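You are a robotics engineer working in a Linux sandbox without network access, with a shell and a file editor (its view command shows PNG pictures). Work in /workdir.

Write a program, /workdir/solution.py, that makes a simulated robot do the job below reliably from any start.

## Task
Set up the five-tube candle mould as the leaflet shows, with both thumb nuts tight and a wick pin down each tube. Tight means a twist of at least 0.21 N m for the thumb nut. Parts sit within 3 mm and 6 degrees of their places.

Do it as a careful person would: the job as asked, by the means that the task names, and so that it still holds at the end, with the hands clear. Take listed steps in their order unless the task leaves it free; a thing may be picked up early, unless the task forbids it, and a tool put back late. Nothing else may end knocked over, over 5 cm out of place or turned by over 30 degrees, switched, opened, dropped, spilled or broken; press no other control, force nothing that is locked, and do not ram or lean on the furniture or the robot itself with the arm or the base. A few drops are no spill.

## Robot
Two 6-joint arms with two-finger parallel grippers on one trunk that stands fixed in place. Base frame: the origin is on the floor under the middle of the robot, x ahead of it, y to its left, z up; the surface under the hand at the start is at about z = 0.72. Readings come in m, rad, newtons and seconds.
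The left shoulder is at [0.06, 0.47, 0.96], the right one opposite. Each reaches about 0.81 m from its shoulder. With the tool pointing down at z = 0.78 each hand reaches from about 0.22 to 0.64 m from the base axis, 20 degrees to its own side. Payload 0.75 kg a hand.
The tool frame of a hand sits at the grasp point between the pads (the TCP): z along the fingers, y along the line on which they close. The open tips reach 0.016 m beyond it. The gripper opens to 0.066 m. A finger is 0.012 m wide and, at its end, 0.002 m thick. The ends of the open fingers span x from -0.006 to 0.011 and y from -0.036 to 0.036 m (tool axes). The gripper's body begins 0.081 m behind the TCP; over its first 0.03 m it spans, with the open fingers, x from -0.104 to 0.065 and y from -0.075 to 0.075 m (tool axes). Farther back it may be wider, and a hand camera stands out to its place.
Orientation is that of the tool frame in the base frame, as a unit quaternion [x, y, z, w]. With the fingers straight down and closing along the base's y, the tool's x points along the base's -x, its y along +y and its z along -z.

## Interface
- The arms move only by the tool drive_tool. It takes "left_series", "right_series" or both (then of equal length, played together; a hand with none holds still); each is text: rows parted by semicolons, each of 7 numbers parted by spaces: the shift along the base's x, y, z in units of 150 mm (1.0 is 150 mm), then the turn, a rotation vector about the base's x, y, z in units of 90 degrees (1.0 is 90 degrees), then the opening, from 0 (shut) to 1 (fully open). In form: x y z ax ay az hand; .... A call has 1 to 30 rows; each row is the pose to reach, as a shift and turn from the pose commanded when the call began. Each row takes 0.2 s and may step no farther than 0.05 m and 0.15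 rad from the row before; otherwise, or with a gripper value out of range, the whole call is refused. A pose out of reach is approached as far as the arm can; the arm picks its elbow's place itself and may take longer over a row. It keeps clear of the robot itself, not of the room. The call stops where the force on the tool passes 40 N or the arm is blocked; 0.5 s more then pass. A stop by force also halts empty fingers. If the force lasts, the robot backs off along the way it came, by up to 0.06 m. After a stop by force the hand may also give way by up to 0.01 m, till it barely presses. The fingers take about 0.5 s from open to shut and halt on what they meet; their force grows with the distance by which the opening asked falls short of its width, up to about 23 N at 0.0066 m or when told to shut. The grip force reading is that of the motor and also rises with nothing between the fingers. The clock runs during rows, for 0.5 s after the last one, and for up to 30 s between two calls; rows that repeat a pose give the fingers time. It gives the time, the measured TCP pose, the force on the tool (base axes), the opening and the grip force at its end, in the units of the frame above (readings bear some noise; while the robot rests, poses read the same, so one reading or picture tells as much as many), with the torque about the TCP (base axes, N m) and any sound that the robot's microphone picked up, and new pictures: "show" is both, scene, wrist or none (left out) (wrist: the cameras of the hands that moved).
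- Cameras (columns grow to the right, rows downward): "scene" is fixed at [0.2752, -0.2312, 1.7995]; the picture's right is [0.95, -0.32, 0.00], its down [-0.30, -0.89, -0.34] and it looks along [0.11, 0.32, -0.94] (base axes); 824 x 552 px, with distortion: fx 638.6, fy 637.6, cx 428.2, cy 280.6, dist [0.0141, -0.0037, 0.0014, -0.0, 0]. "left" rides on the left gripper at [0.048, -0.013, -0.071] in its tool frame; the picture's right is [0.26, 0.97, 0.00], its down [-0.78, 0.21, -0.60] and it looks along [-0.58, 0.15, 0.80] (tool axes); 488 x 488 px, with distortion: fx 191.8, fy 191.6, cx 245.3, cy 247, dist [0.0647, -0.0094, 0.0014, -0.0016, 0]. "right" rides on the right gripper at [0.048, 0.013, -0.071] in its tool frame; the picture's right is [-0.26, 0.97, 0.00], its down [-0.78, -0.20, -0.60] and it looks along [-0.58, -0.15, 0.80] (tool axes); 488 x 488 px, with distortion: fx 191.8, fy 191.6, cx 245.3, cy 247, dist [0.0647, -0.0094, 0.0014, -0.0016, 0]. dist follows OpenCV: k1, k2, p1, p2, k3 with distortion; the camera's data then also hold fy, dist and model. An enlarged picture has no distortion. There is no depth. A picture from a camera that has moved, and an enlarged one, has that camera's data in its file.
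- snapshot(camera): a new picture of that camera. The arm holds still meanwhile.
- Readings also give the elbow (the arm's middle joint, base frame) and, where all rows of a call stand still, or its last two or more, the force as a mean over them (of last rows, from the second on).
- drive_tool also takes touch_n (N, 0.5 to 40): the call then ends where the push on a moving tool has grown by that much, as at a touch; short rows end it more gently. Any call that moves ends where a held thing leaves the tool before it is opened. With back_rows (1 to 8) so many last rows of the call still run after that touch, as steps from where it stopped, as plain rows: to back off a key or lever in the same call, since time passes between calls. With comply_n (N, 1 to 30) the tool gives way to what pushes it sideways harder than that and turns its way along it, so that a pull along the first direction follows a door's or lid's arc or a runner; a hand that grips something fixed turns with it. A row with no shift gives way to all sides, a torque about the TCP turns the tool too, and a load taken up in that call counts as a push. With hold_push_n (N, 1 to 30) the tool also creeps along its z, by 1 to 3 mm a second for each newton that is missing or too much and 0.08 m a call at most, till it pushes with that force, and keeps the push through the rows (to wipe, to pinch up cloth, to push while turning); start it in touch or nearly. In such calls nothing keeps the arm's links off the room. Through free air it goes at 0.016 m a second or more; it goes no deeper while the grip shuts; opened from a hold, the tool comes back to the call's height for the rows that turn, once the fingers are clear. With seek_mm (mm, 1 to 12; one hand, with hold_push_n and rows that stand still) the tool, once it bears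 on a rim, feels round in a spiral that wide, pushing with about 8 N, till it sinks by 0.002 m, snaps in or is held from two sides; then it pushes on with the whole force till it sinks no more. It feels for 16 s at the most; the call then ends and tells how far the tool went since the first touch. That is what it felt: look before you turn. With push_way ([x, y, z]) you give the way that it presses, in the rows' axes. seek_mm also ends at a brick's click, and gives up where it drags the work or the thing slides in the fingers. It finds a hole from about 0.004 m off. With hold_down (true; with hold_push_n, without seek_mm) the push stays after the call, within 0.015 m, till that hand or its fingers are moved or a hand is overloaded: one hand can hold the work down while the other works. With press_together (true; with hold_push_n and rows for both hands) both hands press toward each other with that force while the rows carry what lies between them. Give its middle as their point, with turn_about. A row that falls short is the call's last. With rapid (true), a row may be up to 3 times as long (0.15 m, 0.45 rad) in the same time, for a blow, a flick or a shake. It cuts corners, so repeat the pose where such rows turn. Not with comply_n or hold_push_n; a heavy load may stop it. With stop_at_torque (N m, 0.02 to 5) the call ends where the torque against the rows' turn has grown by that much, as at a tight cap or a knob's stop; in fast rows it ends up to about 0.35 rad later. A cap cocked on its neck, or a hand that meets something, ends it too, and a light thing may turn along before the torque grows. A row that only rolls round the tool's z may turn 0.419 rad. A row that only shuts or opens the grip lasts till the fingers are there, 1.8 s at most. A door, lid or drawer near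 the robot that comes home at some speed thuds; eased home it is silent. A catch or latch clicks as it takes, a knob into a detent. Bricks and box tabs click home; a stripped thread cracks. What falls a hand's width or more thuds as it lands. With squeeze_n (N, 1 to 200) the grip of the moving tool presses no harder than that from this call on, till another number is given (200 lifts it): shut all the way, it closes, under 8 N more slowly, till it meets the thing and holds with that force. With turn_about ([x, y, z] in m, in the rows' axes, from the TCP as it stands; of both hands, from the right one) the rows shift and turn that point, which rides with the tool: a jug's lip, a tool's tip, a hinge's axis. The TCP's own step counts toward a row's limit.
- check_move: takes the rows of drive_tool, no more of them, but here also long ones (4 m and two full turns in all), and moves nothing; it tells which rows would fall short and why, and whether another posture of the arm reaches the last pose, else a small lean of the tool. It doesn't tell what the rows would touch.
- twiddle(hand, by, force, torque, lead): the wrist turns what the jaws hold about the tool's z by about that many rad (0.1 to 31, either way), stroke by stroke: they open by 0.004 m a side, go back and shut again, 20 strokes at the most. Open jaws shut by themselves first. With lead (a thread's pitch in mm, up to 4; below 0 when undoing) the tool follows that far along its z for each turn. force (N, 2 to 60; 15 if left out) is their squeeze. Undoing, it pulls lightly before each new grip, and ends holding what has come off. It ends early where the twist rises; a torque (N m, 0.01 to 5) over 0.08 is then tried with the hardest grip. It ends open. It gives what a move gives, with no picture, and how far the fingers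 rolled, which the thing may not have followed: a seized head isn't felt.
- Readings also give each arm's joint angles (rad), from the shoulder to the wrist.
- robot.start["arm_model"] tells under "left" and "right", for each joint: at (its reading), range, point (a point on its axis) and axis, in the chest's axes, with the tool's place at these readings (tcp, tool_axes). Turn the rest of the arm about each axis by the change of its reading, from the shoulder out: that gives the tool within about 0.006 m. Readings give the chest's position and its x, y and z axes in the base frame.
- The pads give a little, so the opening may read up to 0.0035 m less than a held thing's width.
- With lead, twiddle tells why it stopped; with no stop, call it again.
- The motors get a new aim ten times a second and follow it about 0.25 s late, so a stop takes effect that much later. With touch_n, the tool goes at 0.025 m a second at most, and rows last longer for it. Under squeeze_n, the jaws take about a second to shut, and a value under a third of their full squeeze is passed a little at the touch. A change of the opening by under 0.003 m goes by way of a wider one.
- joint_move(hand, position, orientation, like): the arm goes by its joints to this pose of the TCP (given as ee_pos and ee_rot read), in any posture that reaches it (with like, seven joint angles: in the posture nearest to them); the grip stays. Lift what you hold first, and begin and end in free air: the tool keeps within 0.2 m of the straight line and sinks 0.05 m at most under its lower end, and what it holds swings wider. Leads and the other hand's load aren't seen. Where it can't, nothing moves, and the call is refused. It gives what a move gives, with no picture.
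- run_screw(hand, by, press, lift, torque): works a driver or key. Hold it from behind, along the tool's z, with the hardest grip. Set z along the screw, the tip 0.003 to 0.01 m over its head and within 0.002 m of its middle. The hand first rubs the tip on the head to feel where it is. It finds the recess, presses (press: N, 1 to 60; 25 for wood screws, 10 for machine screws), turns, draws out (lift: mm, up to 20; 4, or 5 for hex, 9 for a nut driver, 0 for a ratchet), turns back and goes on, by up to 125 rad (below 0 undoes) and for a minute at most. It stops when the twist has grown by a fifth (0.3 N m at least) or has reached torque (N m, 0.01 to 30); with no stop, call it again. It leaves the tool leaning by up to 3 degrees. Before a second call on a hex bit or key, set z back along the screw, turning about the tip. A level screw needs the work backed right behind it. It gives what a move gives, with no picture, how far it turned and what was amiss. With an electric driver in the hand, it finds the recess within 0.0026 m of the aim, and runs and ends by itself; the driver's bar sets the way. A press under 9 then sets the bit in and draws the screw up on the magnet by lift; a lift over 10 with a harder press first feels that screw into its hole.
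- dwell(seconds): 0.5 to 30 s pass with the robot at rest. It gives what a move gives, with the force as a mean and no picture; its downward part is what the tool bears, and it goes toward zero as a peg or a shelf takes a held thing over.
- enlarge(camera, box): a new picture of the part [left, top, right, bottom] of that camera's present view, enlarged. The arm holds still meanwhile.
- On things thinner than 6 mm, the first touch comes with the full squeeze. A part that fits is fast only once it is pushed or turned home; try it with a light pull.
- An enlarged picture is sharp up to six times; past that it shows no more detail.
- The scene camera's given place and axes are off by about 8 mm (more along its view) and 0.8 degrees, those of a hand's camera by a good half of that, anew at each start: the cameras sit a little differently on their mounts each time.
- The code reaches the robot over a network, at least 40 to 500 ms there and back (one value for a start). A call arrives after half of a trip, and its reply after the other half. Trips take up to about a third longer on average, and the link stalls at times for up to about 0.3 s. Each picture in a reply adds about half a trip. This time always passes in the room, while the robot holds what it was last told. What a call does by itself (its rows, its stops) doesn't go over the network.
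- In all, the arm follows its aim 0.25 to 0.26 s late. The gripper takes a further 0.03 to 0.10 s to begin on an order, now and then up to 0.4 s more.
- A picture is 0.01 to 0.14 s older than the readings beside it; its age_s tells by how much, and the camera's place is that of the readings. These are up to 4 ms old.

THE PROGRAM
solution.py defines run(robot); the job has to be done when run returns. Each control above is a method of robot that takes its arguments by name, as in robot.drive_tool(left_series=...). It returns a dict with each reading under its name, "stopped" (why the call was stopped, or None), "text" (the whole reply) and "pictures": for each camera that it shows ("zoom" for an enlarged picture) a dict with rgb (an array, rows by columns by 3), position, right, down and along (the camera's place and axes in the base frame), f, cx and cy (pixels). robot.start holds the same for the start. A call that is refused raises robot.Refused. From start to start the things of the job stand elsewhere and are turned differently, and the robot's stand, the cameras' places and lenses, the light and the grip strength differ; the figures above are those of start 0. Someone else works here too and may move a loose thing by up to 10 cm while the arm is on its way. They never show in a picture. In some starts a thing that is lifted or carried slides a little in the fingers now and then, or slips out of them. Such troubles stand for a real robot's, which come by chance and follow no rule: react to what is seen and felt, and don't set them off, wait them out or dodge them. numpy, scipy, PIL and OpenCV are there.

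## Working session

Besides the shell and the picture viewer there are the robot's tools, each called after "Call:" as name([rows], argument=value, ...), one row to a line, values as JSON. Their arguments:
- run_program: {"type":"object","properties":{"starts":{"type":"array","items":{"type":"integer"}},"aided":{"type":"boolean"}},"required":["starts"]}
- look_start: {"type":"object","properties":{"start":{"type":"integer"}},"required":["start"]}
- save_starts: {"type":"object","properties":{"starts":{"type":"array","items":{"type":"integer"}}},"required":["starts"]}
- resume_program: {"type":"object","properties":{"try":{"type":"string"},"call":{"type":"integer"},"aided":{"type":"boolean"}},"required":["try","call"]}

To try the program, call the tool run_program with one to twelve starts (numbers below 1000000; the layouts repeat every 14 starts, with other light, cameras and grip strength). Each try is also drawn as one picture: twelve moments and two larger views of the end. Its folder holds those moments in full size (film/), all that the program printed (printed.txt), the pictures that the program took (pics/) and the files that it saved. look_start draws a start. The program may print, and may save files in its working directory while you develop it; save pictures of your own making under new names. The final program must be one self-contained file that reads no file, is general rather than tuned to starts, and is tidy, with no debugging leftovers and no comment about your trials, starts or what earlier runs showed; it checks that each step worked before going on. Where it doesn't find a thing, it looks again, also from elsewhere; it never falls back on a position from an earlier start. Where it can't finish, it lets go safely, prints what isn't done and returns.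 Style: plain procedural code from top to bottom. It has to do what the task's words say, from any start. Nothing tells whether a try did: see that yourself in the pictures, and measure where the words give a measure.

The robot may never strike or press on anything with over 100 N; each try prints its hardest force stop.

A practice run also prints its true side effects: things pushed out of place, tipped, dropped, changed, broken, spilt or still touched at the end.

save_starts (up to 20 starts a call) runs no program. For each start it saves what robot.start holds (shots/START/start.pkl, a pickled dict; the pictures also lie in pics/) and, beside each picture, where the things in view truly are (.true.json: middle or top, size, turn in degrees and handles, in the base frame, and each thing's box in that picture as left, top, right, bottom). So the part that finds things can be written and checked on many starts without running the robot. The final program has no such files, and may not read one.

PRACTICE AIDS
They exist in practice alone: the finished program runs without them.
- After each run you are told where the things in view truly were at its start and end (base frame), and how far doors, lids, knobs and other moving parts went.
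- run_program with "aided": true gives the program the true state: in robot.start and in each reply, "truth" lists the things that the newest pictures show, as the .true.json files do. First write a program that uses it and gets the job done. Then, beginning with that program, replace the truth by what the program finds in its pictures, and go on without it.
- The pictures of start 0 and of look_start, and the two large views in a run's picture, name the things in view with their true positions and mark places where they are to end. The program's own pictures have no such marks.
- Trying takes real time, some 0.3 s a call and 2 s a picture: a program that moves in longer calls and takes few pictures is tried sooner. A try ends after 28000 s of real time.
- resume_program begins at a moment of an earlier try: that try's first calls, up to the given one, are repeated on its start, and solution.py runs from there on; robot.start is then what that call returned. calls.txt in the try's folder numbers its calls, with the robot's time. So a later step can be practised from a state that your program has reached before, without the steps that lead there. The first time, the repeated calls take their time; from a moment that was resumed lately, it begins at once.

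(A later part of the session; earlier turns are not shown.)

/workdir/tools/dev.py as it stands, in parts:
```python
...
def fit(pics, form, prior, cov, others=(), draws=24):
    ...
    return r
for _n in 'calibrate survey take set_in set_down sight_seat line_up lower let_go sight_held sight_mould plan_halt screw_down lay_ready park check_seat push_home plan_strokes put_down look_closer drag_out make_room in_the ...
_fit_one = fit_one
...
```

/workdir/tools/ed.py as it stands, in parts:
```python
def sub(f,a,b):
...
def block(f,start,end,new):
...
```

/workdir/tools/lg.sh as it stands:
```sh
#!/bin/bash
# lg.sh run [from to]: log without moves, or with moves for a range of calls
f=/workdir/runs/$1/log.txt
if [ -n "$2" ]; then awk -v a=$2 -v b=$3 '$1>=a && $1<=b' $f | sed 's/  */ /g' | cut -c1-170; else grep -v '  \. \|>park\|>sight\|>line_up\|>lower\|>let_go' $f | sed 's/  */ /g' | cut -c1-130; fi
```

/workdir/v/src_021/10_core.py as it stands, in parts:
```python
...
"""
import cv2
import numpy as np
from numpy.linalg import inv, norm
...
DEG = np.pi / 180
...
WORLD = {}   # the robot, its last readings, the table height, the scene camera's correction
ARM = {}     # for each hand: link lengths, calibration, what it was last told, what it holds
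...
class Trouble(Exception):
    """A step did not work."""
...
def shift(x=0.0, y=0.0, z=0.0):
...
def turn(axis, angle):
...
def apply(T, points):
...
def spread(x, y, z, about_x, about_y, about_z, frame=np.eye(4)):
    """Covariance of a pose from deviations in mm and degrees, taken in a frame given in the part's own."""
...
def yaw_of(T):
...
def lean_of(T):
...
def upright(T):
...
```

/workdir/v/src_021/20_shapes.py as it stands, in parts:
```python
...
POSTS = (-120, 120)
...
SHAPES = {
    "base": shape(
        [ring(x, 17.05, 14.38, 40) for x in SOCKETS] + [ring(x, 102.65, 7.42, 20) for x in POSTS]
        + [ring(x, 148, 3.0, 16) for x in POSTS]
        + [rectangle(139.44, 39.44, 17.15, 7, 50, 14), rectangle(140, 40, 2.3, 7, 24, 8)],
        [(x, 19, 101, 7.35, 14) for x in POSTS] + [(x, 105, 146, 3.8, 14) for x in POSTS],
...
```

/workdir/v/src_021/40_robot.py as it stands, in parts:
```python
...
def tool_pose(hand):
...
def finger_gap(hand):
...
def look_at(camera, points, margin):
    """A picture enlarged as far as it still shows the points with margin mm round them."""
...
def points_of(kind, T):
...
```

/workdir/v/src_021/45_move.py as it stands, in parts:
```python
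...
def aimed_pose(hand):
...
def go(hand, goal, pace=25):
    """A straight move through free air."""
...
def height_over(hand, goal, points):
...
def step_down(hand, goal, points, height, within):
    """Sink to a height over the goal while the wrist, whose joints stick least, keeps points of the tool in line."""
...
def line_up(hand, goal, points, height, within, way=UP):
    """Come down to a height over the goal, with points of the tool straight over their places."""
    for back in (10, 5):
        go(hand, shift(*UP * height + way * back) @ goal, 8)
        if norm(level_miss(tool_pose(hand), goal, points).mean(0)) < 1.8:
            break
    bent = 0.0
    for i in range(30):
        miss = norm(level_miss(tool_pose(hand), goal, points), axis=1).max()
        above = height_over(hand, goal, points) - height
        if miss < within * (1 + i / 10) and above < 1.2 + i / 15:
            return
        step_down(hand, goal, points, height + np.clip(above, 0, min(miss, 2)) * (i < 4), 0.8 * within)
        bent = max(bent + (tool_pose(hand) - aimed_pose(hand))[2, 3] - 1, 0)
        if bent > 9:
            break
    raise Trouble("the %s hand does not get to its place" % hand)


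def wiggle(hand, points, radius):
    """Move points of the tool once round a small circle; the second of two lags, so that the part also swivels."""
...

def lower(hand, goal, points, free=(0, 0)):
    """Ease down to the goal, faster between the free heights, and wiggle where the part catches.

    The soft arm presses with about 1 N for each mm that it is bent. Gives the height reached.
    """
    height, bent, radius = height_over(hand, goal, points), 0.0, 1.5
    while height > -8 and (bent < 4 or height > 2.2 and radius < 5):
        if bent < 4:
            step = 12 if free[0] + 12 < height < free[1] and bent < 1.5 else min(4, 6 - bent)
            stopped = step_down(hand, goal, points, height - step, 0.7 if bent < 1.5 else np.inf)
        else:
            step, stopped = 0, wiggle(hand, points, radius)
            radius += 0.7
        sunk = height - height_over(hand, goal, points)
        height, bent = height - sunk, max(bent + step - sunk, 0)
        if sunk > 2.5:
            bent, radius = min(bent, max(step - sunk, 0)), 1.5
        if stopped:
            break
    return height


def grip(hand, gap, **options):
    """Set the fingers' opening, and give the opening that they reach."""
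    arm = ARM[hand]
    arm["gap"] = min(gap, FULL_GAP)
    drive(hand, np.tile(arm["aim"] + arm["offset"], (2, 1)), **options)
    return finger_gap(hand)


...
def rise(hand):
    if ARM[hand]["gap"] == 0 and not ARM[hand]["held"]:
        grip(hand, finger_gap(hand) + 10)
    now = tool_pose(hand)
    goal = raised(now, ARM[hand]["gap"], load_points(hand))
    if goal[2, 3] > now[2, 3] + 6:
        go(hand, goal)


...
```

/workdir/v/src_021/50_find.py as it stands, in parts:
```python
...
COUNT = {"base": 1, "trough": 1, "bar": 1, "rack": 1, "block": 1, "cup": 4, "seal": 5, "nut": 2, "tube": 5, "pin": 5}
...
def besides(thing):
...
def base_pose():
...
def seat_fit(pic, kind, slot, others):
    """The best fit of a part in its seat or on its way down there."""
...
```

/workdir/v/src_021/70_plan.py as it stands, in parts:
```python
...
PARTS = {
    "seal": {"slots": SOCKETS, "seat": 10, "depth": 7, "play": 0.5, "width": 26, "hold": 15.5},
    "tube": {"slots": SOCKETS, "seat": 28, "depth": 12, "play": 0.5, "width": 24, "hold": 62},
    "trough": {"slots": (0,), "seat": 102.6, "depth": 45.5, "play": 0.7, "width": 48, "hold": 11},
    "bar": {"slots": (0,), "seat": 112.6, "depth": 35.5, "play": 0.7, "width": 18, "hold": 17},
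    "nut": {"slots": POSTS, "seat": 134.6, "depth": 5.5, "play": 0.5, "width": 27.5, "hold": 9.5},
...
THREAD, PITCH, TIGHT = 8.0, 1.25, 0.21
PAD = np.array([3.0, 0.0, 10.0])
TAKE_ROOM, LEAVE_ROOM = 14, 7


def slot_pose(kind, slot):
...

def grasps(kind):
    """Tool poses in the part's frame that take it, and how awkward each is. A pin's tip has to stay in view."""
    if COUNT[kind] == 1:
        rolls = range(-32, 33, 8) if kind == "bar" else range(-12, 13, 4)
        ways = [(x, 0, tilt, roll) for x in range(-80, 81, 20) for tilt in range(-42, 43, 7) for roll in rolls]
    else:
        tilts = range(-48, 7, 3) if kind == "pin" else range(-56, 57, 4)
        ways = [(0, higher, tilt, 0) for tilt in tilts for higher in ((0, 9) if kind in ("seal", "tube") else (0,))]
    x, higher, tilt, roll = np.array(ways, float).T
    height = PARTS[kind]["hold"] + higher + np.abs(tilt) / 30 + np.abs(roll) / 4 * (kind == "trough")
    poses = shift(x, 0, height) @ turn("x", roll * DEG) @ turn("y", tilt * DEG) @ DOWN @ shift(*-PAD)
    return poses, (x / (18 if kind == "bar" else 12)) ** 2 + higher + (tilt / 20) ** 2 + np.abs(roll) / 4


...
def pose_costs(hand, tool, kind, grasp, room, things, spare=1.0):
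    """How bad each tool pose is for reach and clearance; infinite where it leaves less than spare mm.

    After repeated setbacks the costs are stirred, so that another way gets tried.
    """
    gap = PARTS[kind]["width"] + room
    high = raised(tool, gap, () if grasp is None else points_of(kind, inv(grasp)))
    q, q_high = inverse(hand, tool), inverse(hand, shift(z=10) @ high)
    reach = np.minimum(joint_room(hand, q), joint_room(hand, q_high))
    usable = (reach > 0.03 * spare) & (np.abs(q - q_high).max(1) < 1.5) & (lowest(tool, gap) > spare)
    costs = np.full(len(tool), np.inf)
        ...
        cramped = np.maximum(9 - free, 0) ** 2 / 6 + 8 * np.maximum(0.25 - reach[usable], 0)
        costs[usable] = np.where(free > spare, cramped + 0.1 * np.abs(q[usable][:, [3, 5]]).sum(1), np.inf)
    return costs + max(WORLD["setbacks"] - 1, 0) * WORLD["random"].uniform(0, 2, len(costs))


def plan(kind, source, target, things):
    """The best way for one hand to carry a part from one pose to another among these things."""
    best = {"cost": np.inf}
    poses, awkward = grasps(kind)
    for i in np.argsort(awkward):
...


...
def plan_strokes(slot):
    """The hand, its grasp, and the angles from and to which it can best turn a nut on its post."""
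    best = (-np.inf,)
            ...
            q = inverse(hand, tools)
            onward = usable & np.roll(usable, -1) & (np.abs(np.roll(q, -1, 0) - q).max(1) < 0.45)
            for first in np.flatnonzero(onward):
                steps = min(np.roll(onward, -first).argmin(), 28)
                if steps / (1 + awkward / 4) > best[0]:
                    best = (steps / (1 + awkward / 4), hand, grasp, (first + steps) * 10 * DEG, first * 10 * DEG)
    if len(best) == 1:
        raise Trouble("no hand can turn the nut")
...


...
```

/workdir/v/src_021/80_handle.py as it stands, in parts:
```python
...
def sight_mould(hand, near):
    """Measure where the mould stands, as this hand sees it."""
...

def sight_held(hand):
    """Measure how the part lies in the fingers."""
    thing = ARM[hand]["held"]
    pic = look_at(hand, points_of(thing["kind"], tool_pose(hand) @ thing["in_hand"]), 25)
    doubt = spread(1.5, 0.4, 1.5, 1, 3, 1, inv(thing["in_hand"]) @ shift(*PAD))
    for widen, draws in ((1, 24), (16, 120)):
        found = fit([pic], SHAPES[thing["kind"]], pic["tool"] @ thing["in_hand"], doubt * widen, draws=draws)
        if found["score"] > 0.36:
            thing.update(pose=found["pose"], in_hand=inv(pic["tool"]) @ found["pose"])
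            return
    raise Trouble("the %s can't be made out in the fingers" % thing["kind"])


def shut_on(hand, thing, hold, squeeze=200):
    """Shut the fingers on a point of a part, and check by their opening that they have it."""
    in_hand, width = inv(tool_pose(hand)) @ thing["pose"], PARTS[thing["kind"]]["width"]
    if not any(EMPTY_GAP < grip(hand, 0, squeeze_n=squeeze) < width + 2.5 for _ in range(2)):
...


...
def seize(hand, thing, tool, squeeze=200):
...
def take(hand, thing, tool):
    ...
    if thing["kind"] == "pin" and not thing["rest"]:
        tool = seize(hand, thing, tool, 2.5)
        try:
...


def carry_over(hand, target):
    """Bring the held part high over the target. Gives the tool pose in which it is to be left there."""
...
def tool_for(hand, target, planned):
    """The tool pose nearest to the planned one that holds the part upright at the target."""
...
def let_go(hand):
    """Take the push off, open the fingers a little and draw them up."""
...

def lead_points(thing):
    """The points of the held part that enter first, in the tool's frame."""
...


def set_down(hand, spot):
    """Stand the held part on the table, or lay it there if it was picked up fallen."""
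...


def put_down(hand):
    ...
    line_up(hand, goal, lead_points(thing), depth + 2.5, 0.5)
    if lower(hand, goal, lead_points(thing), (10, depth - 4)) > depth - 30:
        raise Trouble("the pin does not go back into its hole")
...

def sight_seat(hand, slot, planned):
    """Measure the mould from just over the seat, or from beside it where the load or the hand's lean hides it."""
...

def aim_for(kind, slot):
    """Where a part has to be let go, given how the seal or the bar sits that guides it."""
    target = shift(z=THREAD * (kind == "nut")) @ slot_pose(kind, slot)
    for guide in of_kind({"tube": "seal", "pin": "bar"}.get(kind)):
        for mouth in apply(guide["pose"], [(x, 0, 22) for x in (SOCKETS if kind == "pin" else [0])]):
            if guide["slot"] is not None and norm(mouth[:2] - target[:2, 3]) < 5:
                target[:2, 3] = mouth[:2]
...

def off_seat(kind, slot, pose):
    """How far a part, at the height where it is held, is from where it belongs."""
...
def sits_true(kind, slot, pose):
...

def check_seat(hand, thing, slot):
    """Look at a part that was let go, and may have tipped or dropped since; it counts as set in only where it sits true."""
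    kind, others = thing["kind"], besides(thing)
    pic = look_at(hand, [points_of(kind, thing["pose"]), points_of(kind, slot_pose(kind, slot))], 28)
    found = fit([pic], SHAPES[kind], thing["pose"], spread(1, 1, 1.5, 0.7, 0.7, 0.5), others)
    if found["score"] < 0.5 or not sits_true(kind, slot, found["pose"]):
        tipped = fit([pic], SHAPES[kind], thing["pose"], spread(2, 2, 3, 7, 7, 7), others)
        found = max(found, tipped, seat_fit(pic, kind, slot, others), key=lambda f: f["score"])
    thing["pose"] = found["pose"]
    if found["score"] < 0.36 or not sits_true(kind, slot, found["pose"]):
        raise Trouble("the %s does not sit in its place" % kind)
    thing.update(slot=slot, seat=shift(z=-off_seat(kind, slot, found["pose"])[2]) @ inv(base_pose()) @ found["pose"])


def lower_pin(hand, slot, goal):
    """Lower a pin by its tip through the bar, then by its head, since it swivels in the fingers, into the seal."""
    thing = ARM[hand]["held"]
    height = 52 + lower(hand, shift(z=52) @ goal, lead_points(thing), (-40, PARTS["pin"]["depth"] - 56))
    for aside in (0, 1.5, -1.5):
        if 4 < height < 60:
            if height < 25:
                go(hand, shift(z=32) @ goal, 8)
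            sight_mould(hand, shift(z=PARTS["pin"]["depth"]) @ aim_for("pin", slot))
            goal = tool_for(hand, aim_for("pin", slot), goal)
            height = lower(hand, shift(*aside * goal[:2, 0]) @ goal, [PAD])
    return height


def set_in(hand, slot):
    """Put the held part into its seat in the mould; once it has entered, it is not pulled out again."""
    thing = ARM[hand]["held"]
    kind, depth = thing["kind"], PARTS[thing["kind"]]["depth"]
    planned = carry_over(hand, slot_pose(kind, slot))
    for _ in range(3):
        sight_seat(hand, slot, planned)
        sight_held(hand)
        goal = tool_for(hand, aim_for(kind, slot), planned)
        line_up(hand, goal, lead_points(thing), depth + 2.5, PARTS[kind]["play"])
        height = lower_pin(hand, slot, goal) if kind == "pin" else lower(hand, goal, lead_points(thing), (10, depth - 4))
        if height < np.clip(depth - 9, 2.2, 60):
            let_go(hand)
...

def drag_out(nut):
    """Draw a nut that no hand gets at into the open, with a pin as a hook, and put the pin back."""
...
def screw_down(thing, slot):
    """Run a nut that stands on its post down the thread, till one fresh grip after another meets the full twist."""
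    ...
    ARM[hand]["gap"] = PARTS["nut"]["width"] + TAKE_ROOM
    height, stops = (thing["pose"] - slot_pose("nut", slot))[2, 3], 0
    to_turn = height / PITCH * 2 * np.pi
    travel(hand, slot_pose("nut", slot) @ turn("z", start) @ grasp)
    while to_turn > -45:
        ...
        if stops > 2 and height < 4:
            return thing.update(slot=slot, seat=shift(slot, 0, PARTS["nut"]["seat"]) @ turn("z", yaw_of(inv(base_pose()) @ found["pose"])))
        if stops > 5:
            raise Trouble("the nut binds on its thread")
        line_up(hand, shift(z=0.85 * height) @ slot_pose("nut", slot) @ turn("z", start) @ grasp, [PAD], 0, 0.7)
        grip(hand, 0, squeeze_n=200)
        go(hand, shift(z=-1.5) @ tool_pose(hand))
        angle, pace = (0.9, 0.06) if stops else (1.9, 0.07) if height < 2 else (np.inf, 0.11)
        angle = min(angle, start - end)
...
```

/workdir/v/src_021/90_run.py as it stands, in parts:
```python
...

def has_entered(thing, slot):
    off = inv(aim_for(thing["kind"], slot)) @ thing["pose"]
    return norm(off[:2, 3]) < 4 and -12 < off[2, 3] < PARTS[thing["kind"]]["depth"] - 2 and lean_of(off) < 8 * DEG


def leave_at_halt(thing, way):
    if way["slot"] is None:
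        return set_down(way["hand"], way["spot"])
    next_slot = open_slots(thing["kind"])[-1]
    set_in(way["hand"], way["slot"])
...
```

View /workdir/v/m.jpg

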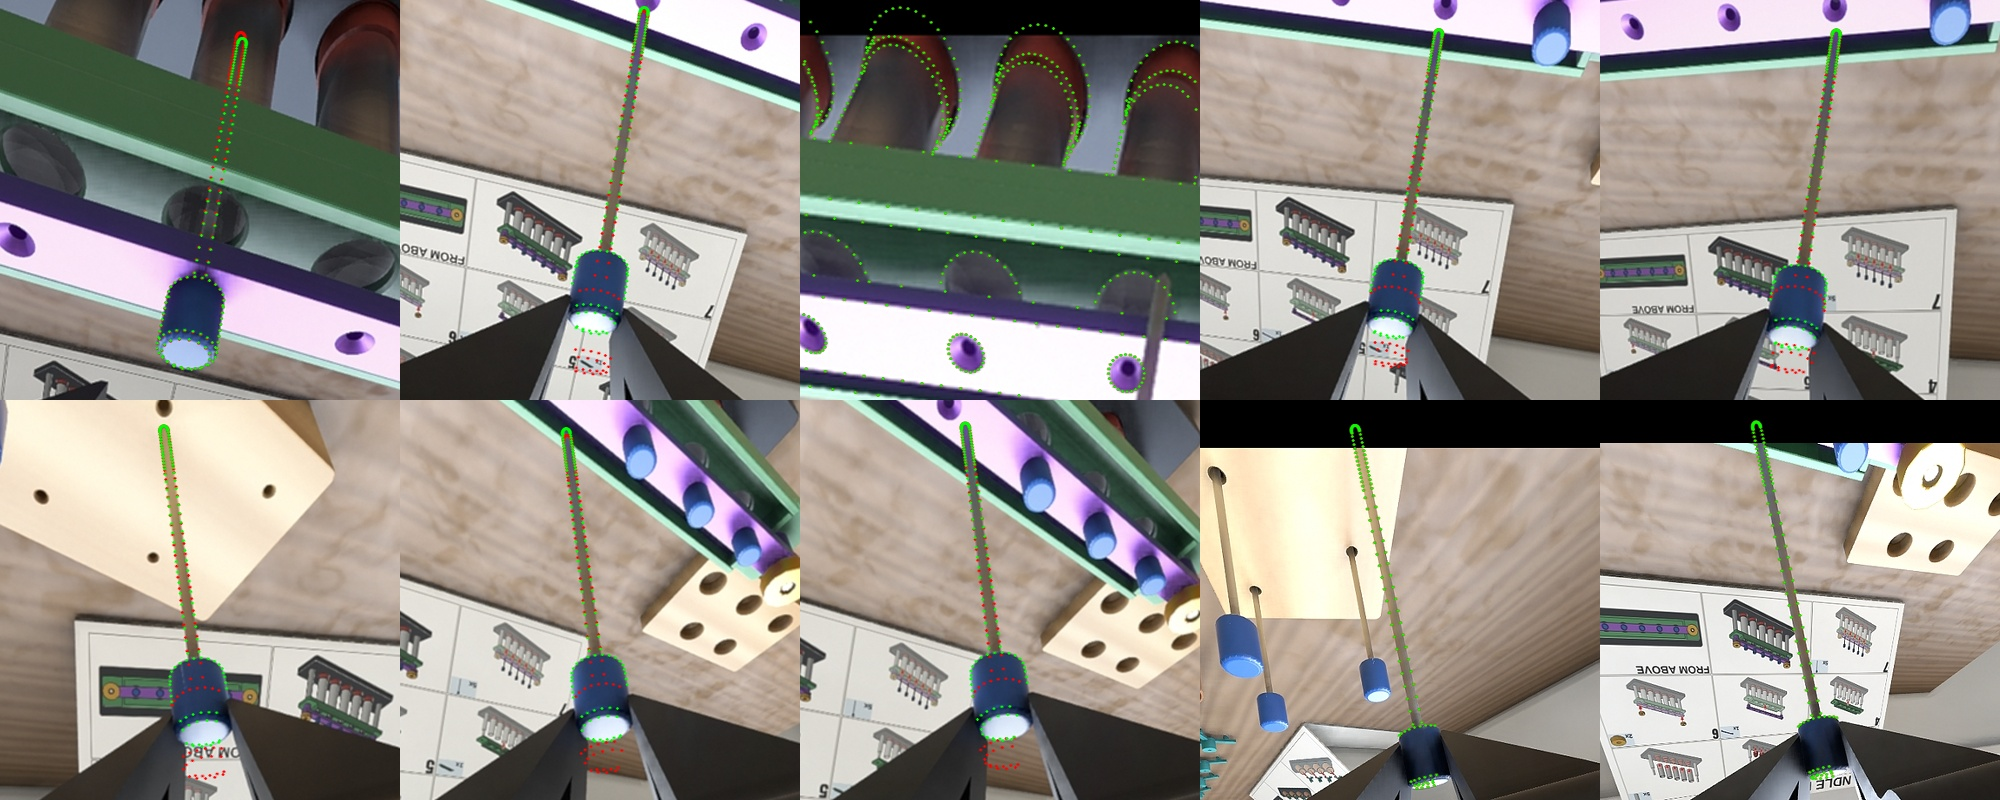

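```bash
cd /workdir && python3 tools/pins.py 021 | awk '{o=""; for(i=1;i<=NF;i++) if($i ~ /^(g[0-9]|==)/ || $i ~ /start/) o=o" "$i; printf "%s;", o} END{print ""}' | sed 's/==/\n==/g' | cut -c1-260; tools/lg.sh 021_start56 1509 1518 | cut -c1-130;  tools/lg.sh 021_start62 1308 1318 | cut -c1-130; tools/lg.sh 021_start62 973 980 | cut -c1-130; tools/lg.sh 021_start62 1172 1178 | cut -c1-130
```

```text
 
== start52; g12.3/4 g12.4/5 g12.8/5; g13.0/4 g13.0/4 g12.6/3; g12.7/5 g12.7/4 g12.7/4; g19.7/0 g12.3/3 g12.3/3; g19.7/0 g12.5/4 g12.6/5; 
== start53; 
== start54; g12.4/4 g12.4/5 g12.4/5; g19.7/0 g19.7/0 g12.8/2; g19.9/0 g12.5/4 g12.5/4; g19.7/0 g12.5/4 g12.9/4; g19.3/0 g13.0/2 g12.9/3; g19.5/0 g12.3/4 g12.3/4; 
== start55; g12.3/4 g12.3/4 g12.3/4; g19.6/0 g12.6/4 g12.5/4; g19.5/0 g19.5/0 g12.2/4; g19.7/0 g19.7/0 g12.5/4; g19.5/0 g12.7/4 g12.4/3; g12.5/4 g12.5/4 g12.5/4; g19.5/0 g12.5/4 g12.5/3; 
== start56; g12.2/4 g12.2/4 g12.1/3; g19.6/0 g12.5/4 g12.4/3; g19.6/0 g12.7/4 g12.7/3; g19.6/0 g12.4/3 g12.4/2; g19.4/0 g12.5/4 g12.5/4; g19.8/0 g12.4/4 g12.4/4; g19.6/0 g12.7/4 g12.4/3; g12.6/3 g12.6/3 g12.7/3; 
== start57; g12.3/4 g12.2/4 g12.2/4; g12.6/4 g12.6/4 g12.6/4; g20.6/0 g12.6/3 g12.6/4; g19.5/0 g12.5/4 g12.5/4; g19.7/0 g12.4/4 g12.4/4; 
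== start58; g12.3/4 g12.2/4 g12.2/5; g19.7/0 g12.6/4 g12.7/4; g19.5/0 g19.5/0 g12.6/4; g19.8/0 g12.8/4 g12.5/4; g19.8/0 g12.5/4 g12.5/4; g12.5/4 g12.5/3 g12.5/4; g19.4/0 g19.4/0 g12.6/4; g19.8/0 g12.5/3 g12.5/4; g19.3/0 g19.3/0 g12.5/2; 
== start59; g12.5/5 g12.5/4 g12.5/4; g12.5/5 g12.5/4 g12.5/5; g19.8/0 g12.7/3 g12.7/3; g12.7/3 g12.8/4 g12.7/4; g19.5/0 g12.6/2 g12.6/2; 
== start60; g12.5/3 g12.3/3 g12.3/3; g12.4/3 g12.4/4 g12.4/3; g12.6/3 g12.6/3 g12.6/3; g19.6/0 g12.3/4 g12.3/4; g20.0/0 g12.5/4 g12.5/3; 
== start61; g12.6/4 g12.5/4 g12.5/4; g12.3/4 g12.3/4 g12.3/4; g19.4/0 g12.4/3 g12.3/3; g19.8/0 g12.3/4 g12.4/4; g19.7/0 g12.4/3 g12.5/3; g20.1/0 g12.6/3 g12.6/4; 
== start62; g12.9/2 g12.7/2 g0.2/0; g12.4/5 g12.4/4 g12.4/4; g19.7/0 g12.3/4 g12.3/4; g19.6/0 g19.6/0 g12.3/4; g12.5/4 g0.0/0 g0.0/0; g12.9/3 g12.9/3 g12.9/4; g19.7/0 g12.2/4 g12.2/4; g12.5/5 g12.6/2 g12.6/1; g12.6/3 g12.6/3 g12.6/4; g19.5/0 g12.5/4 g12.5/4; 
== start63; g12.9/3 g12.4/3 g12.4/3; g12.8/4 g12.8/3 g12.7/4; g19.7/0 g12.5/4 g12.5/4; g19.6/0 g13.0/2 g12.3/2; g19.7/0 g12.7/4 g12.6/4;
1509 2439.2 . dr l [514.9 54.6 875.1] e [-0.5 0.7 -2.1] [0.2 0.3 0.2] F [-4. 6. 2.] Mz -0.08 g 26.8 f 0 
1510 2441.2 . dr l [514. 53.5 875.2] e [-1.4 -0.5 -2.1] [0.3 0.3 0. ] F [-5. 6. 2.] Mz -0.06 g 12.4 f 3 
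1511 2442.8 . dr l [516.3 54.1 889.3] e [ 0.6 0.1 -1.9] [ 0.3 -0.1 0.1] F [-0. -1. -6.] Mz 0.0 g 12.4 f 2 
1512 2444.4 . dr l [516.5 55. 911.4] e [0.9 1. 0.2] [-0.2 0.2 -0.1] F [ 1. -2. -5.] Mz 0.03 g 12.4 f 2 
1513 2446.0 . dr l [516.3 54. 930.4] e [ 0.7 0.1 -0.8] [ 0.2 -0.1 0.3] F [ 1. -0. -5.] Mz 0.01 g 12.4 f 2 
1514 2447.6 . dr l [515.3 53. 953.7] e [-0.4 -0.9 2.5] [-0.4 -0.1 -0.2] F [ 4. -4. -4.] Mz 0.06 g 12.4 f 2 
1515 2449.2 . dr l [514.9 54.5 967.3] e [-0.7 0.5 -3.8] [0.2 0.2 0.1] F [-0. -1. -2.] Mz 0.06 g 12.4 f 2 
1516 2450.8 . dr l [515.8 54.9 990.2] e [ 0.2 0.9 -1. ] [ 0.1 0.2 -0.1] F [-8. 9. -5.] Mz 0.02 g 12.4 f 2 
1517 2451.8 . dr l [516.4 55. 994.8] e [0.8 1. 3.6] [0.1 0.1 0.1] F [-6. 7. -1.] Mz 0.06 g 11.8 f 32 
1517 2451.8 >sight_held left
1518 2451.8 fit f300 score 0.62 n 118 d [-4.6 3.7 0.9 1.6 2.1 -0. ]
1518 2451.8 >set_in left 40
1308 2079.2 . dr r [ 558.1 -191.5 852.3] e [ 1.2 0. -0.5] [ 0.1 -0. -0.3] F [-1. -0. 4.] Mz 0.02 g 12.5 f 5 
1309 2081.2 . dr r [ 557.6 -190.8 866.9] e [0.6 0.9 0.5] [ 0. -0.4 0.4] F [ 4. 4. -5.] Mz -0.04 g 12.6 f 2 
1310 2082.8 . dr r [ 554.9 -192.4 883.6] e [-2.1 -0.7 -2.8] [-0.2 0.4 0.1] F [ 1. -1. -5.] Mz 0.04 g 12.6 f 1 
1311 2084.5 . dr r [ 557.6 -192.1 907.2] e [ 0.6 -0.4 0.7] [-0.1 0. -0.2] F [ 0. -1. -5.] Mz -0.01 g 12.6 f 2 
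1312 2085.5 . dr r [ 558.6 -191.8 908.7] e [ 1.5 -0.1 2.3] [ 0.1 -0.2 -0.4] F [ 5. 2. -4.] Mz 0.0 g 11.7 f 28 
1312 2085.5 >sight_held right
1313 2085.5 fit f288 score 0.66 n 120 d [-1.4 -1.9 1.6 -1.1 1. -0. ]
1313 2085.5 >set_in right -40
1314 2087.8 . dr r [ 557.5 -192.6 1018.4] e [-1.1 -0.9 -3.7] [-0. 0.3 0.2] F [ 1. 0. -4.] Mz 0.05 g 11.7 f 29 
1315 2090.9 . dr r [ 445.2 30. 1023.8] e [-0.4 -0.4 1.7] [-0.1 -0.2 -0. ] F [ -7. -12. -4.] Mz 0.05 g 11.7 f 29 
1315 2090.9 >sight_held right
1316 2090.9 fit f289 score 0.57 n 114 d [ 1.5 0.6 0.1 0.4 -0.8 0. ]
1316 2090.9 >sight_seat right -40 [445.6 30.3 876.7]/31
1317 2092.6 . dr r [ 426.6 8.4 1005.6] e [ 1.6 -0.2 0.9] [ 0. -0.1 -0.1] F [10. 11. 2.] Mz 0.06 g 11.7 f 29 
1317 2092.6 >sight_mould right [448.3 31.9 856. ]/0
1318 2092.6 fit f290 score 0.42 n 1006 d [ 0.5 -0.3 -0.6 -0.2 -0.1 0.1]
 973 1583.2 . dr r [ 572. -145. 849.] e [-2.7 -1.1 -3.3] [-0.1 0.5 -0. ] F [-2. -1. 3.] Mz 0.05 g 12.9 f 2 
 974 1584.8 . dr r [ 576.2 -143.3 868.4] e [2. 1.2 1.9] [ 0.2 -0.4 -0.1] F [ 6. 5. -3.] Mz -0.03 g 12.7 f 2 
 975 1587.4 . dr r [ 572.7 -145. 887. ] e [-1.4 -0.4 0.4] [-0. 0.2 0.1] F [-4. -2. -1.] Mz 0.0 g 0.2 f 0 stopped in row 5 (right h
 976 1588.5 . dr r [ 572.8 -144.9 887.1] e [-1.4 -0.4 0.5] [-0. 0.3 0.1] F [-3. -3. -1.] Mz 0.03 g 0.2 f 0 
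 976 1588.5 PRINT Setback: the pin has left the fingers
 976 1588.5 >survey
 976 1588.5 >park left
 976 1588.5 >park right
 977 1590.1 . dr r [ 572.4 -145.3 886.7] e [-1.8 -0.8 0.2] [-0.3 0.4 0.1] F [-5. -3. -0.] Mz 0.03 g 10.2 f 0 
 978 1591.6 . dr r [ 570.1 -146.8 902.3] e [ -2.3 -1.5 -12.7] [-0.2 0.8 -0.4] F [ 2. 1. -5.] Mz -0.03 g 10.2 f 0 
 979 1592.4 . dr r [ 572. -145.3 913.8] e [-0.3 0. -1.2] [-0.3 0.4 0.3] F [ 1. 0. -5.] Mz -0.05 g 10.2 f 0 
 980 1597.6 . dr r [ 57.9 -196.2 1002.6] e [-2.1 3.8 2.6] [0.6 0. 0.1] F [2. 7. 1.] Mz -0.06 g 10.2 f 0 
1172 1882.8 . dr l [457.3 109.3 885.5] e [ 0.4 -0.6 -0.9] [ 0.2 0.3 -0. ] F [-1. 1. 2.] Mz 0.03 g 26.4 f 0 
1173 1885.4 . dr l [456. 109.9 883. ] e [-0.9 0. -3.5] [ 0.5 0.2 -0.2] F [-6. 5. 1.] Mz -0.08 g 12.5 f 4 
1174 1887.7 . dr l [456.4 109.3 903.1] e [-0.6 -0.4 2.9] [-0.5 -0.1 0.3] F [ 5. -4. 2.] Mz 0.01 g 0.0 f 0 stopped in row 5 (left h
1175 1888.7 . dr l [456.4 109.4 903. ] e [-0.7 -0.3 2.7] [-0.5 -0.1 0.3] F [ 5. -5. 2.] Mz 0.02 g 0.0 f 0 
1175 1888.7 PRINT Setback: the pin has left the fingers
1175 1888.7 >survey
1175 1888.7 >park left
1176 1890.0 . dr l [456.3 109.8 902.9] e [-0.8 0.1 2.7] [-0.3 -0.1 0.2] F [-2. 2. -1.] Mz -0.03 g 9.9 f 0 
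1177 1890.8 . dr l [454.1 112. 904.9] e [-2.2 2.2 -8.4] [0.7 0.7 0. ] F [-2. 2. -3.] Mz -0.07 g 9.9 f 0 
1178 1895.3 . dr l [ 59.3 197.6 998.1] e [-0.7 -2.4 -1.9] [ 0.2 0.1 -0. ] F [ 1. -8. 2.] Mz 0.06 g 9.9 f 0 
1178 1895.3 >park right
```

```bash
cd /workdir && cat > /tmp/e1.py <<'E'
exec(open('/workdir/tools/ed.py').read())
sub('10_core.py','import cv2\n','from contextlib import suppress\n\nimport cv2\n')

# moving
sub('45_move.py','''        if miss < within * (1 + i / 10) and above < 1.2 + i / 15:
            return
        step_down(hand, goal, points, height + np.clip(above, 0, min(miss, 2)) * (i < 4), 0.8 * within)
        bent = max(bent + (tool_pose(hand) - aimed_pose(hand))[2, 3] - 1, 0)
''','''        if miss < within * (1 + i / 10) and -2.5 < above < 1.2 + i / 15:
            return
        step_down(hand, goal, points, height + np.clip(above, 0, min(miss, 2)) * (i < 4), 0.8 * within)
        bent = max(bent + (tool_pose(hand) - aimed_pose(hand))[2, 3] - 1, 0) * (above > 0)
''')
block('45_move.py','def lower(hand','def grip(hand','''def lower(hand, goal, points, floor=-8, guided=False):
    """Ease down to the goal, or to a floor over it, and wiggle where the part catches. Gives the height reached.

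    The soft arm presses with about 1 N for each mm that it is bent. A guided part goes faster and is steered less.
    """
    height, bent, radius = height_over(hand, goal, points), 0.0, 1.5
    while height > floor and (bent < 4 or height > 2.2 and radius < 5):
        if bent < 4:
            step = 12 if guided and height > 25 and bent < 1.5 else min(4, 6 - bent, height - floor + 1.5)
            stopped = step_down(hand, goal, points, height - step, 0.7 + guided if bent < 1.5 else np.inf)
        else:
            step, stopped = 0, wiggle(hand, points, radius)
            radius += 0.7
        sunk = height - height_over(hand, goal, points)
        height, bent = height - sunk, max(bent + step - sunk, 0)
        if sunk > 2.5:
            bent, radius = min(bent, max(step - sunk, 0)), 1.5
        bent = max(bent, WORLD["readings"][hand + "_contact_force"][2] - 7)
        if stopped:
            break
    return height


''')
sub('45_move.py','''        grip(hand, finger_gap(hand) + 10)
''','''        grip(hand, max(finger_gap(hand), 12) + 10)
''')

# planning
sub('70_plan.py','def grasps(kind):','def grasps(kind, centre=0):')
sub('70_plan.py','''    return poses, (x / (18 if kind == "bar" else 12)) ** 2''','''    return poses, ((x - centre) / (18 if kind == "bar" else 12)) ** 2''')
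sub('70_plan.py','''def plan(kind, source, target, things):
    """The best way for one hand to carry a part from one pose to another among these things."""
    best = {"cost": np.inf}
    poses, awkward = grasps(kind)''','''def plan(kind, source, target, things, centre=0):
    """The best way for one hand to carry a part, held near a centre along it, from one pose to another among these things."""
    best = {"cost": np.inf}
    poses, awkward = grasps(kind, centre)''')
sub('70_plan.py','''        costs[usable] = np.where(free > spare, cramped + 0.1 * np.abs(q[usable][:, [3, 5]]).sum(1), np.inf)''',
'''        stretched = 6 * np.maximum(1 - q[usable, 2], 0) + 0.1 * np.abs(q[usable][:, [3, 5]]).sum(1)
        costs[usable] = np.where(free > spare, cramped + stretched, np.inf)''')
sub('70_plan.py','''            onward = usable & np.roll(usable, -1) & (np.abs(np.roll(q, -1, 0) - q).max(1) < 0.45)
            for first in np.flatnonzero(onward):
                steps = min(np.roll(onward, -first).argmin(), 28)
                if steps / (1 + awkward / 4) > best[0]:
                    best = (steps / (1 + awkward / 4), hand, grasp, (first + steps) * 10 * DEG, first * 10 * DEG)
''','''            onward = usable & np.roll(usable, 1) & (np.abs(np.roll(q, 1, 0) - q).max(1) < 0.45)
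            for start in np.flatnonzero(onward):
                steps = min(np.roll(onward[::-1], start + 1).argmin(), 28)
                merit = steps / (4 + awkward + 15 * max(0.95 - q[start, 2], 0))
                if merit > best[0]:
                    best = (merit, hand, grasp, start * 10 * DEG, (start - steps) * 10 * DEG)
''')
sub('70_plan.py','''"""The hand, its grasp, and the angles from and to which it can best turn a nut on its post."""''','''"""The hand, its grasp, and the angles from and to which it can best turn a nut; a stretched arm is unsteady."""''')

# handling
block('80_handle.py','def sight_held(hand)','def shut_on(','''def sight_held(hand):
    """Measure how the part lies in the fingers, in which it may have slid up or down."""
    thing = ARM[hand]["held"]
    pic = look_at(hand, points_of(thing["kind"], tool_pose(hand) @ thing["in_hand"]), 25)
    doubt = spread(1.5, 0.4, 1.5, 1, 3, 1, inv(thing["in_hand"]) @ shift(*PAD))
    for widen, draws, slides in ((1, 24, (0, -5, -10, 5)), (16, 120, (0,))):
        fits = [fit([pic], SHAPES[thing["kind"]], shift(z=z) @ pic["tool"] @ thing["in_hand"], doubt * widen, besides(thing), draws)
                for z in slides]
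        found = max(fits, key=lambda f: f["score"] + 0.07 * (f is fits[0]))
        if found["score"] > 0.36:
            thing.update(pose=found["pose"], in_hand=inv(pic["tool"]) @ found["pose"])
            return
    raise Trouble("the %s can't be made out in the fingers" % thing["kind"])


''')
sub('80_handle.py','tool = seize(hand, thing, tool, 2.5)','tool = seize(hand, thing, tool, min(3.5 + WORLD["setbacks"], 7))')
sub('80_handle.py','''    if lower(hand, goal, lead_points(thing), (10, depth - 4)) > depth - 30:''','''    if lower_deep(hand, goal, depth) > depth - 30:''')
block('80_handle.py','def aim_for(','def off_seat(','''def aim_for(kind, slot):
    """Where a part has to be let go: in its seat, or a nut at the start of its thread."""
    return shift(z=THREAD * (kind == "nut")) @ slot_pose(kind, slot)


''')
block('80_handle.py','def check_seat(','def drag_out(','''def check_seat(hand, thing, slot):
    """Look at a part that was let go, and may have tipped or dropped since; it counts as set in only where it sits true."""
    kind, others = thing["kind"], besides(thing)
    pic = look_at(hand, [points_of(kind, thing["pose"]), points_of(kind, slot_pose(kind, slot))], 28)
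    found = fit([pic], SHAPES[kind], thing["pose"], spread(1, 1, 1.5, 0.7, 0.7, 0.5), others)
    if found["score"] < 0.5 or not sits_true(kind, slot, found["pose"]):
        with suppress(Trouble):
            sight_mould(hand, thing["pose"])
        tipped = fit([pic], SHAPES[kind], thing["pose"], spread(2, 2, 3, 7, 7, 7), others)
        found = max(found, tipped, seat_fit(pic, kind, slot, others), key=lambda f: f["score"])
    thing["pose"] = found["pose"]
    if found["score"] < 0.36 or not sits_true(kind, slot, found["pose"]):
        raise Trouble("the %s does not sit in its place" % kind)
    thing.update(slot=slot, seat=shift(slot, 0, PARTS[kind]["seat"]), pose=slot_pose(kind, slot))


def straighten(hand, seat, depth):
    """Turn a part upright about where it has entered its way down to the height of a seat.

    Gives the tool's goal at the end of that way, and the height of the part's highest lead point over the seat.
    """
    thing = ARM[hand]["held"]
    with suppress(Trouble):
        sight_held(hand)
    pose = tool_pose(hand) @ thing["in_hand"]
    mouth = upright(pose @ shift(z=seat + depth - pose[2, 3]))
    goal = shift(z=seat - mouth[2, 3]) @ mouth @ inv(thing["in_hand"])
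    height = apply(tool_pose(hand), lead_points(thing))[:, 2].max() - seat
    if lean_of(pose) > 1.2 * DEG:
        go(hand, shift(z=height) @ goal, 3)
    return goal, height


def lower_deep(hand, goal, depth):
    """Lower a part that has a long way in. Gives the height reached.

    It first goes in a little and is looked at, as it tips in the fingers where one end only has entered.
    """
    thing = ARM[hand]["held"]
    seat = (goal @ thing["in_hand"])[2, 3]
    lower(hand, goal, lead_points(thing), depth - 7)
    for tries_left in (2, 1, 0):
        goal, height = straighten(hand, seat, depth)
        if height < depth - 3:
            height = lower(hand, goal, lead_points(thing), guided=True)
        if not (thing["kind"] == "pin" and NEAR_HOME < height < depth - 40 and tries_left):
            return height
        go(hand, shift(z=height + 30) @ goal, 8)


def set_in(hand, slot):
    """Put the held part into its seat in the mould; once it is well in, it is not pulled out again."""
    thing = ARM[hand]["held"]
    kind, depth = thing["kind"], PARTS[thing["kind"]]["depth"]
    planned = carry_over(hand, slot_pose(kind, slot))
    for _ in range(3):
        sight_seat(hand, slot, planned)
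        sight_held(hand)
        goal = tool_for(hand, aim_for(kind, slot), planned)
        line_up(hand, goal, lead_points(thing), depth + 2.5, PARTS[kind]["play"])
        height = lower_deep(hand, goal, depth) if depth > 20 else lower(hand, goal, lead_points(thing))
        if height < (depth - 3 if COUNT[kind] == 1 else max(depth - 46, NEAR_HOME)):
            let_go(hand)
            return screw_down(thing, slot) if kind == "nut" else check_seat(hand, thing, slot)
        go(hand, shift(z=depth + 14 - height) @ tool_pose(hand), 8)
    raise Trouble("the %s does not go in" % kind)


def push_home(thing, slot):
    """Take a fresh hold of a part that has stuck on its way in, a long one near its low end, and ease it down or off."""
    kind, depth, target = thing["kind"], PARTS[thing["kind"]]["depth"], slot_pose(thing["kind"], slot)
    way = plan(kind, thing["pose"], target, besides(thing), np.clip(-2000 * thing["pose"][2, 0], -80, 80) * (COUNT[kind] == 1))
    if way["cost"] == np.inf:
        raise Trouble("no hand gets at the %s" % kind)
    hand = way["hand"]
    seize(hand, thing, way["take"])
    goal, height = straighten(hand, target[2, 3], depth)
    if height > depth - 2:
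        go(hand, shift(z=height + 14) @ goal, 4)
        return set_in(hand, slot)
    lower(hand, goal, lead_points(thing), guided=True)
    let_go(hand)
    check_seat(hand, thing, slot)


''')
sub('70_plan.py','TAKE_ROOM, LEAVE_ROOM = 14, 7\n','TAKE_ROOM, LEAVE_ROOM, NEAR_HOME = 14, 7, 3.2\n')
sub('80_handle.py','''    height, stops = (thing["pose"] - slot_pose("nut", slot))[2, 3], 0
    to_turn = height / PITCH * 2 * np.pi
''','''    height, stops = np.clip((thing["pose"] - slot_pose("nut", slot))[2, 3], 0, THREAD), 0
    to_turn = THREAD / PITCH * 2 * np.pi
''')
sub('80_handle.py','''            return thing.update(slot=slot, seat=shift(slot, 0, PARTS["nut"]["seat"]) @ turn("z", yaw_of(inv(base_pose()) @ found["pose"])))
''','''            yaw = yaw_of(inv(base_pose()) @ found["pose"])
            return thing.update(slot=slot, seat=shift(slot, 0, PARTS["nut"]["seat"]) @ turn("z", yaw), pose=found["pose"])
''')
sub('80_handle.py','''        line_up(hand, shift(z=0.85 * height) @ slot_pose("nut", slot) @ turn("z", start) @ grasp, [PAD], 0, 0.7)
        grip(hand, 0, squeeze_n=200)
        go(hand, shift(z=-1.5) @ tool_pose(hand))
''','''        tool = shift(z=0.85 * height) @ slot_pose("nut", slot) @ turn("z", start) @ grasp
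        line_up(hand, tool, [PAD], 0, 0.7)
        if grip(hand, 0, squeeze_n=200) < 22 or norm((tool_pose(hand) - tool)[:3, 3]) > 5:
            grip(hand, PARTS["nut"]["width"] + TAKE_ROOM)
            raise Trouble("the fingers have missed the nut on its post")
        go(hand, shift(z=-1.5) @ tool_pose(hand))
''')
block('90_run.py','def has_entered(','def leave_at_halt(','''def has_entered(thing, slot):
    """Whether a part is on its way into its seat; of a long one, one end is enough."""
    kind, ends = thing["kind"], lead_ends(thing["kind"])
    off = inv(aim_for(kind, slot)) @ thing["pose"]
    return lean_of(off) < (30 if COUNT[kind] == 1 else 8) * DEG and any(
        norm(end[:2] - ends[:, :2], axis=1).min() < 4 and -12 < end[2] < PARTS[kind]["depth"] - 2 for end in apply(off, ends))


''')
block('80_handle.py','def lead_points(','def set_down(','''def lead_ends(kind):
    """The points of a part that enter the mould first."""
    return np.array([(x, 0, 0) for x in (POSTS if COUNT[kind] == 1 else [0])])


def lead_points(thing):
    return apply(thing["in_hand"], lead_ends(thing["kind"]))


''')
E
python3 /tmp/e1.py && sed -i 's/ pass_over lower_pin/ pass_over lower_deep straighten/' tools/dev.py && ./build.sh dev; cat tools/nut.sh; tools/lg.sh 021_start55 742 762 | cut -c1-130
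```

```text
2130 solution.py
#!/bin/bash
# strokes of screw_down: tool z, grip gap, then swing results
awk '/>screw_down/{on=1;print} /<plan_strokes|PRINT/{print} /STEP/{on=0} on&&/>line_up/{printf "\n%s z%s ",$1,$(NF-6)} on&&/ \. dr/&&/ f [1-9][0-9]/{s=$0; sub(/.*F /,"",s); sub(/ f [0-9]+/,"",s); sub(/stopped in/,"STOP",s); sub(/ \(.*hand\): the/,"",s); sub(/ grew.*/,"",s); printf "%s | ",s}' /workdir/runs/$1/log.txt | sed 's/  */ /g' | cut -c1-230
 742 1242.2 . dr r [418.9 -14.2 917.5] e [-1.9 -0.7 -2.6] [-0.2 0.2 0.3] F [-11. -14. -3.] Mz 0.14 g 34.6 f 0 
 742 1242.2 >screw_down nut@[421. -16. 864.] -120
 742 1242.2 >plan_strokes -120
 742 1242.2 <plan_strokes (right [-0.7 0. 20.1]/4 7.16 4.36)
 742 1242.2 >park left
 743 1245.8 . dr r [420.2 -14.9 913.1] e [0.1 1. 0.4] [ 0.1 -0.1 0. ] F [-7. -8. -0.] Mz -0.12 g 41.4 f 0 
 744 1247.3 . dr r [420. -15.4 900.3] e [-0.1 0.5 2.2] [ 0. -0.1 -0.1] F [13. 15. 1.] Mz -0.12 g 41.4 f 0 
 744 1247.3 >sight_mould right [419.6 -15.4 855.7]/0
 745 1247.3 fit f150 score 0.64 n 178 d [ 0.6 0.5 -0.5 0. 0. 0.2]
 746 1247.3 fit f151 score 0.60 n 105 d [ 0.3 -0.5 -0.5 0.1 0.6 -8.3]
 746 1247.3 >line_up right [420.2 -15.2 882. ]/4 ([ 3. 0. 10.]) 0 0.70
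 747 1249.8 . dr r [420.1 -15.7 889.9] e [-0.1 -0.5 -2.1] [-0.1 0.1 0.1] F [1. 2. 4.] Mz -0.1 g 41.4 f 0 
 748 1251.4 . dr r [419.7 -17.3 876.7] e [-0.4 -1.6 -5.8] [-0.4 0.4 -0. ] F [4. 8. 2.] Mz -0.11 g 41.4 f 0 
 749 1252.9 . dr r [422.3 -13.6 895.6] e [ 2.2 1.9 13.6] [ 0.7 -0.7 0.1] F [4. 5. 0.] Mz 0.1 g 41.4 f 0 
 749 1252.9 PRINT Setback: the right hand does not get to its place
 749 1252.9 >survey
 749 1252.9 >park left
 749 1252.9 >park right
 750 1253.8 . dr r [421. -15.2 904.7] e [-1.3 -1.6 -8.4] [-0.3 0.3 -0.1] F [-12. -14. -2.] Mz 0.08 g 41.4 f 0 
 751 1258.3 . dr r [ 59.9 -197.1 1002.1] e [-0.1 2.9 2.1] [0.1 0.3 0.2] F [-0. 6. 2.] Mz 0.09 g 41.4 f 0 
 761 1258.3 >find_mould {}
 761 1258.3 STOCK gone new missing []
 761 1258.3 SET ba0.55/142 tr0.68/245 ba0.77/234 se0.00/10 se0.00/11 se0.00/8 se0.16/13 se0.00/11 nu0.69/109 tu0.00/0 tu0.00/0 tu0
 761 1258.3 STEP nut
 761 1258.3 >screw_down nut@[420. -15. 864.] -120
 761 1258.3 >plan_strokes -120
 761 1258.3 <plan_strokes (right [-0.7 0. 20.1]/4 7.16 4.36)
 761 1258.3 >park left
 762 1269.6 . dr r [419.6 -17.9 911.1] e [-0.1 -2. -1.6] [-0. -0.2 -0.5] F [-5. -6. -0.] Mz -0.11 g 41.4 f 0 
```

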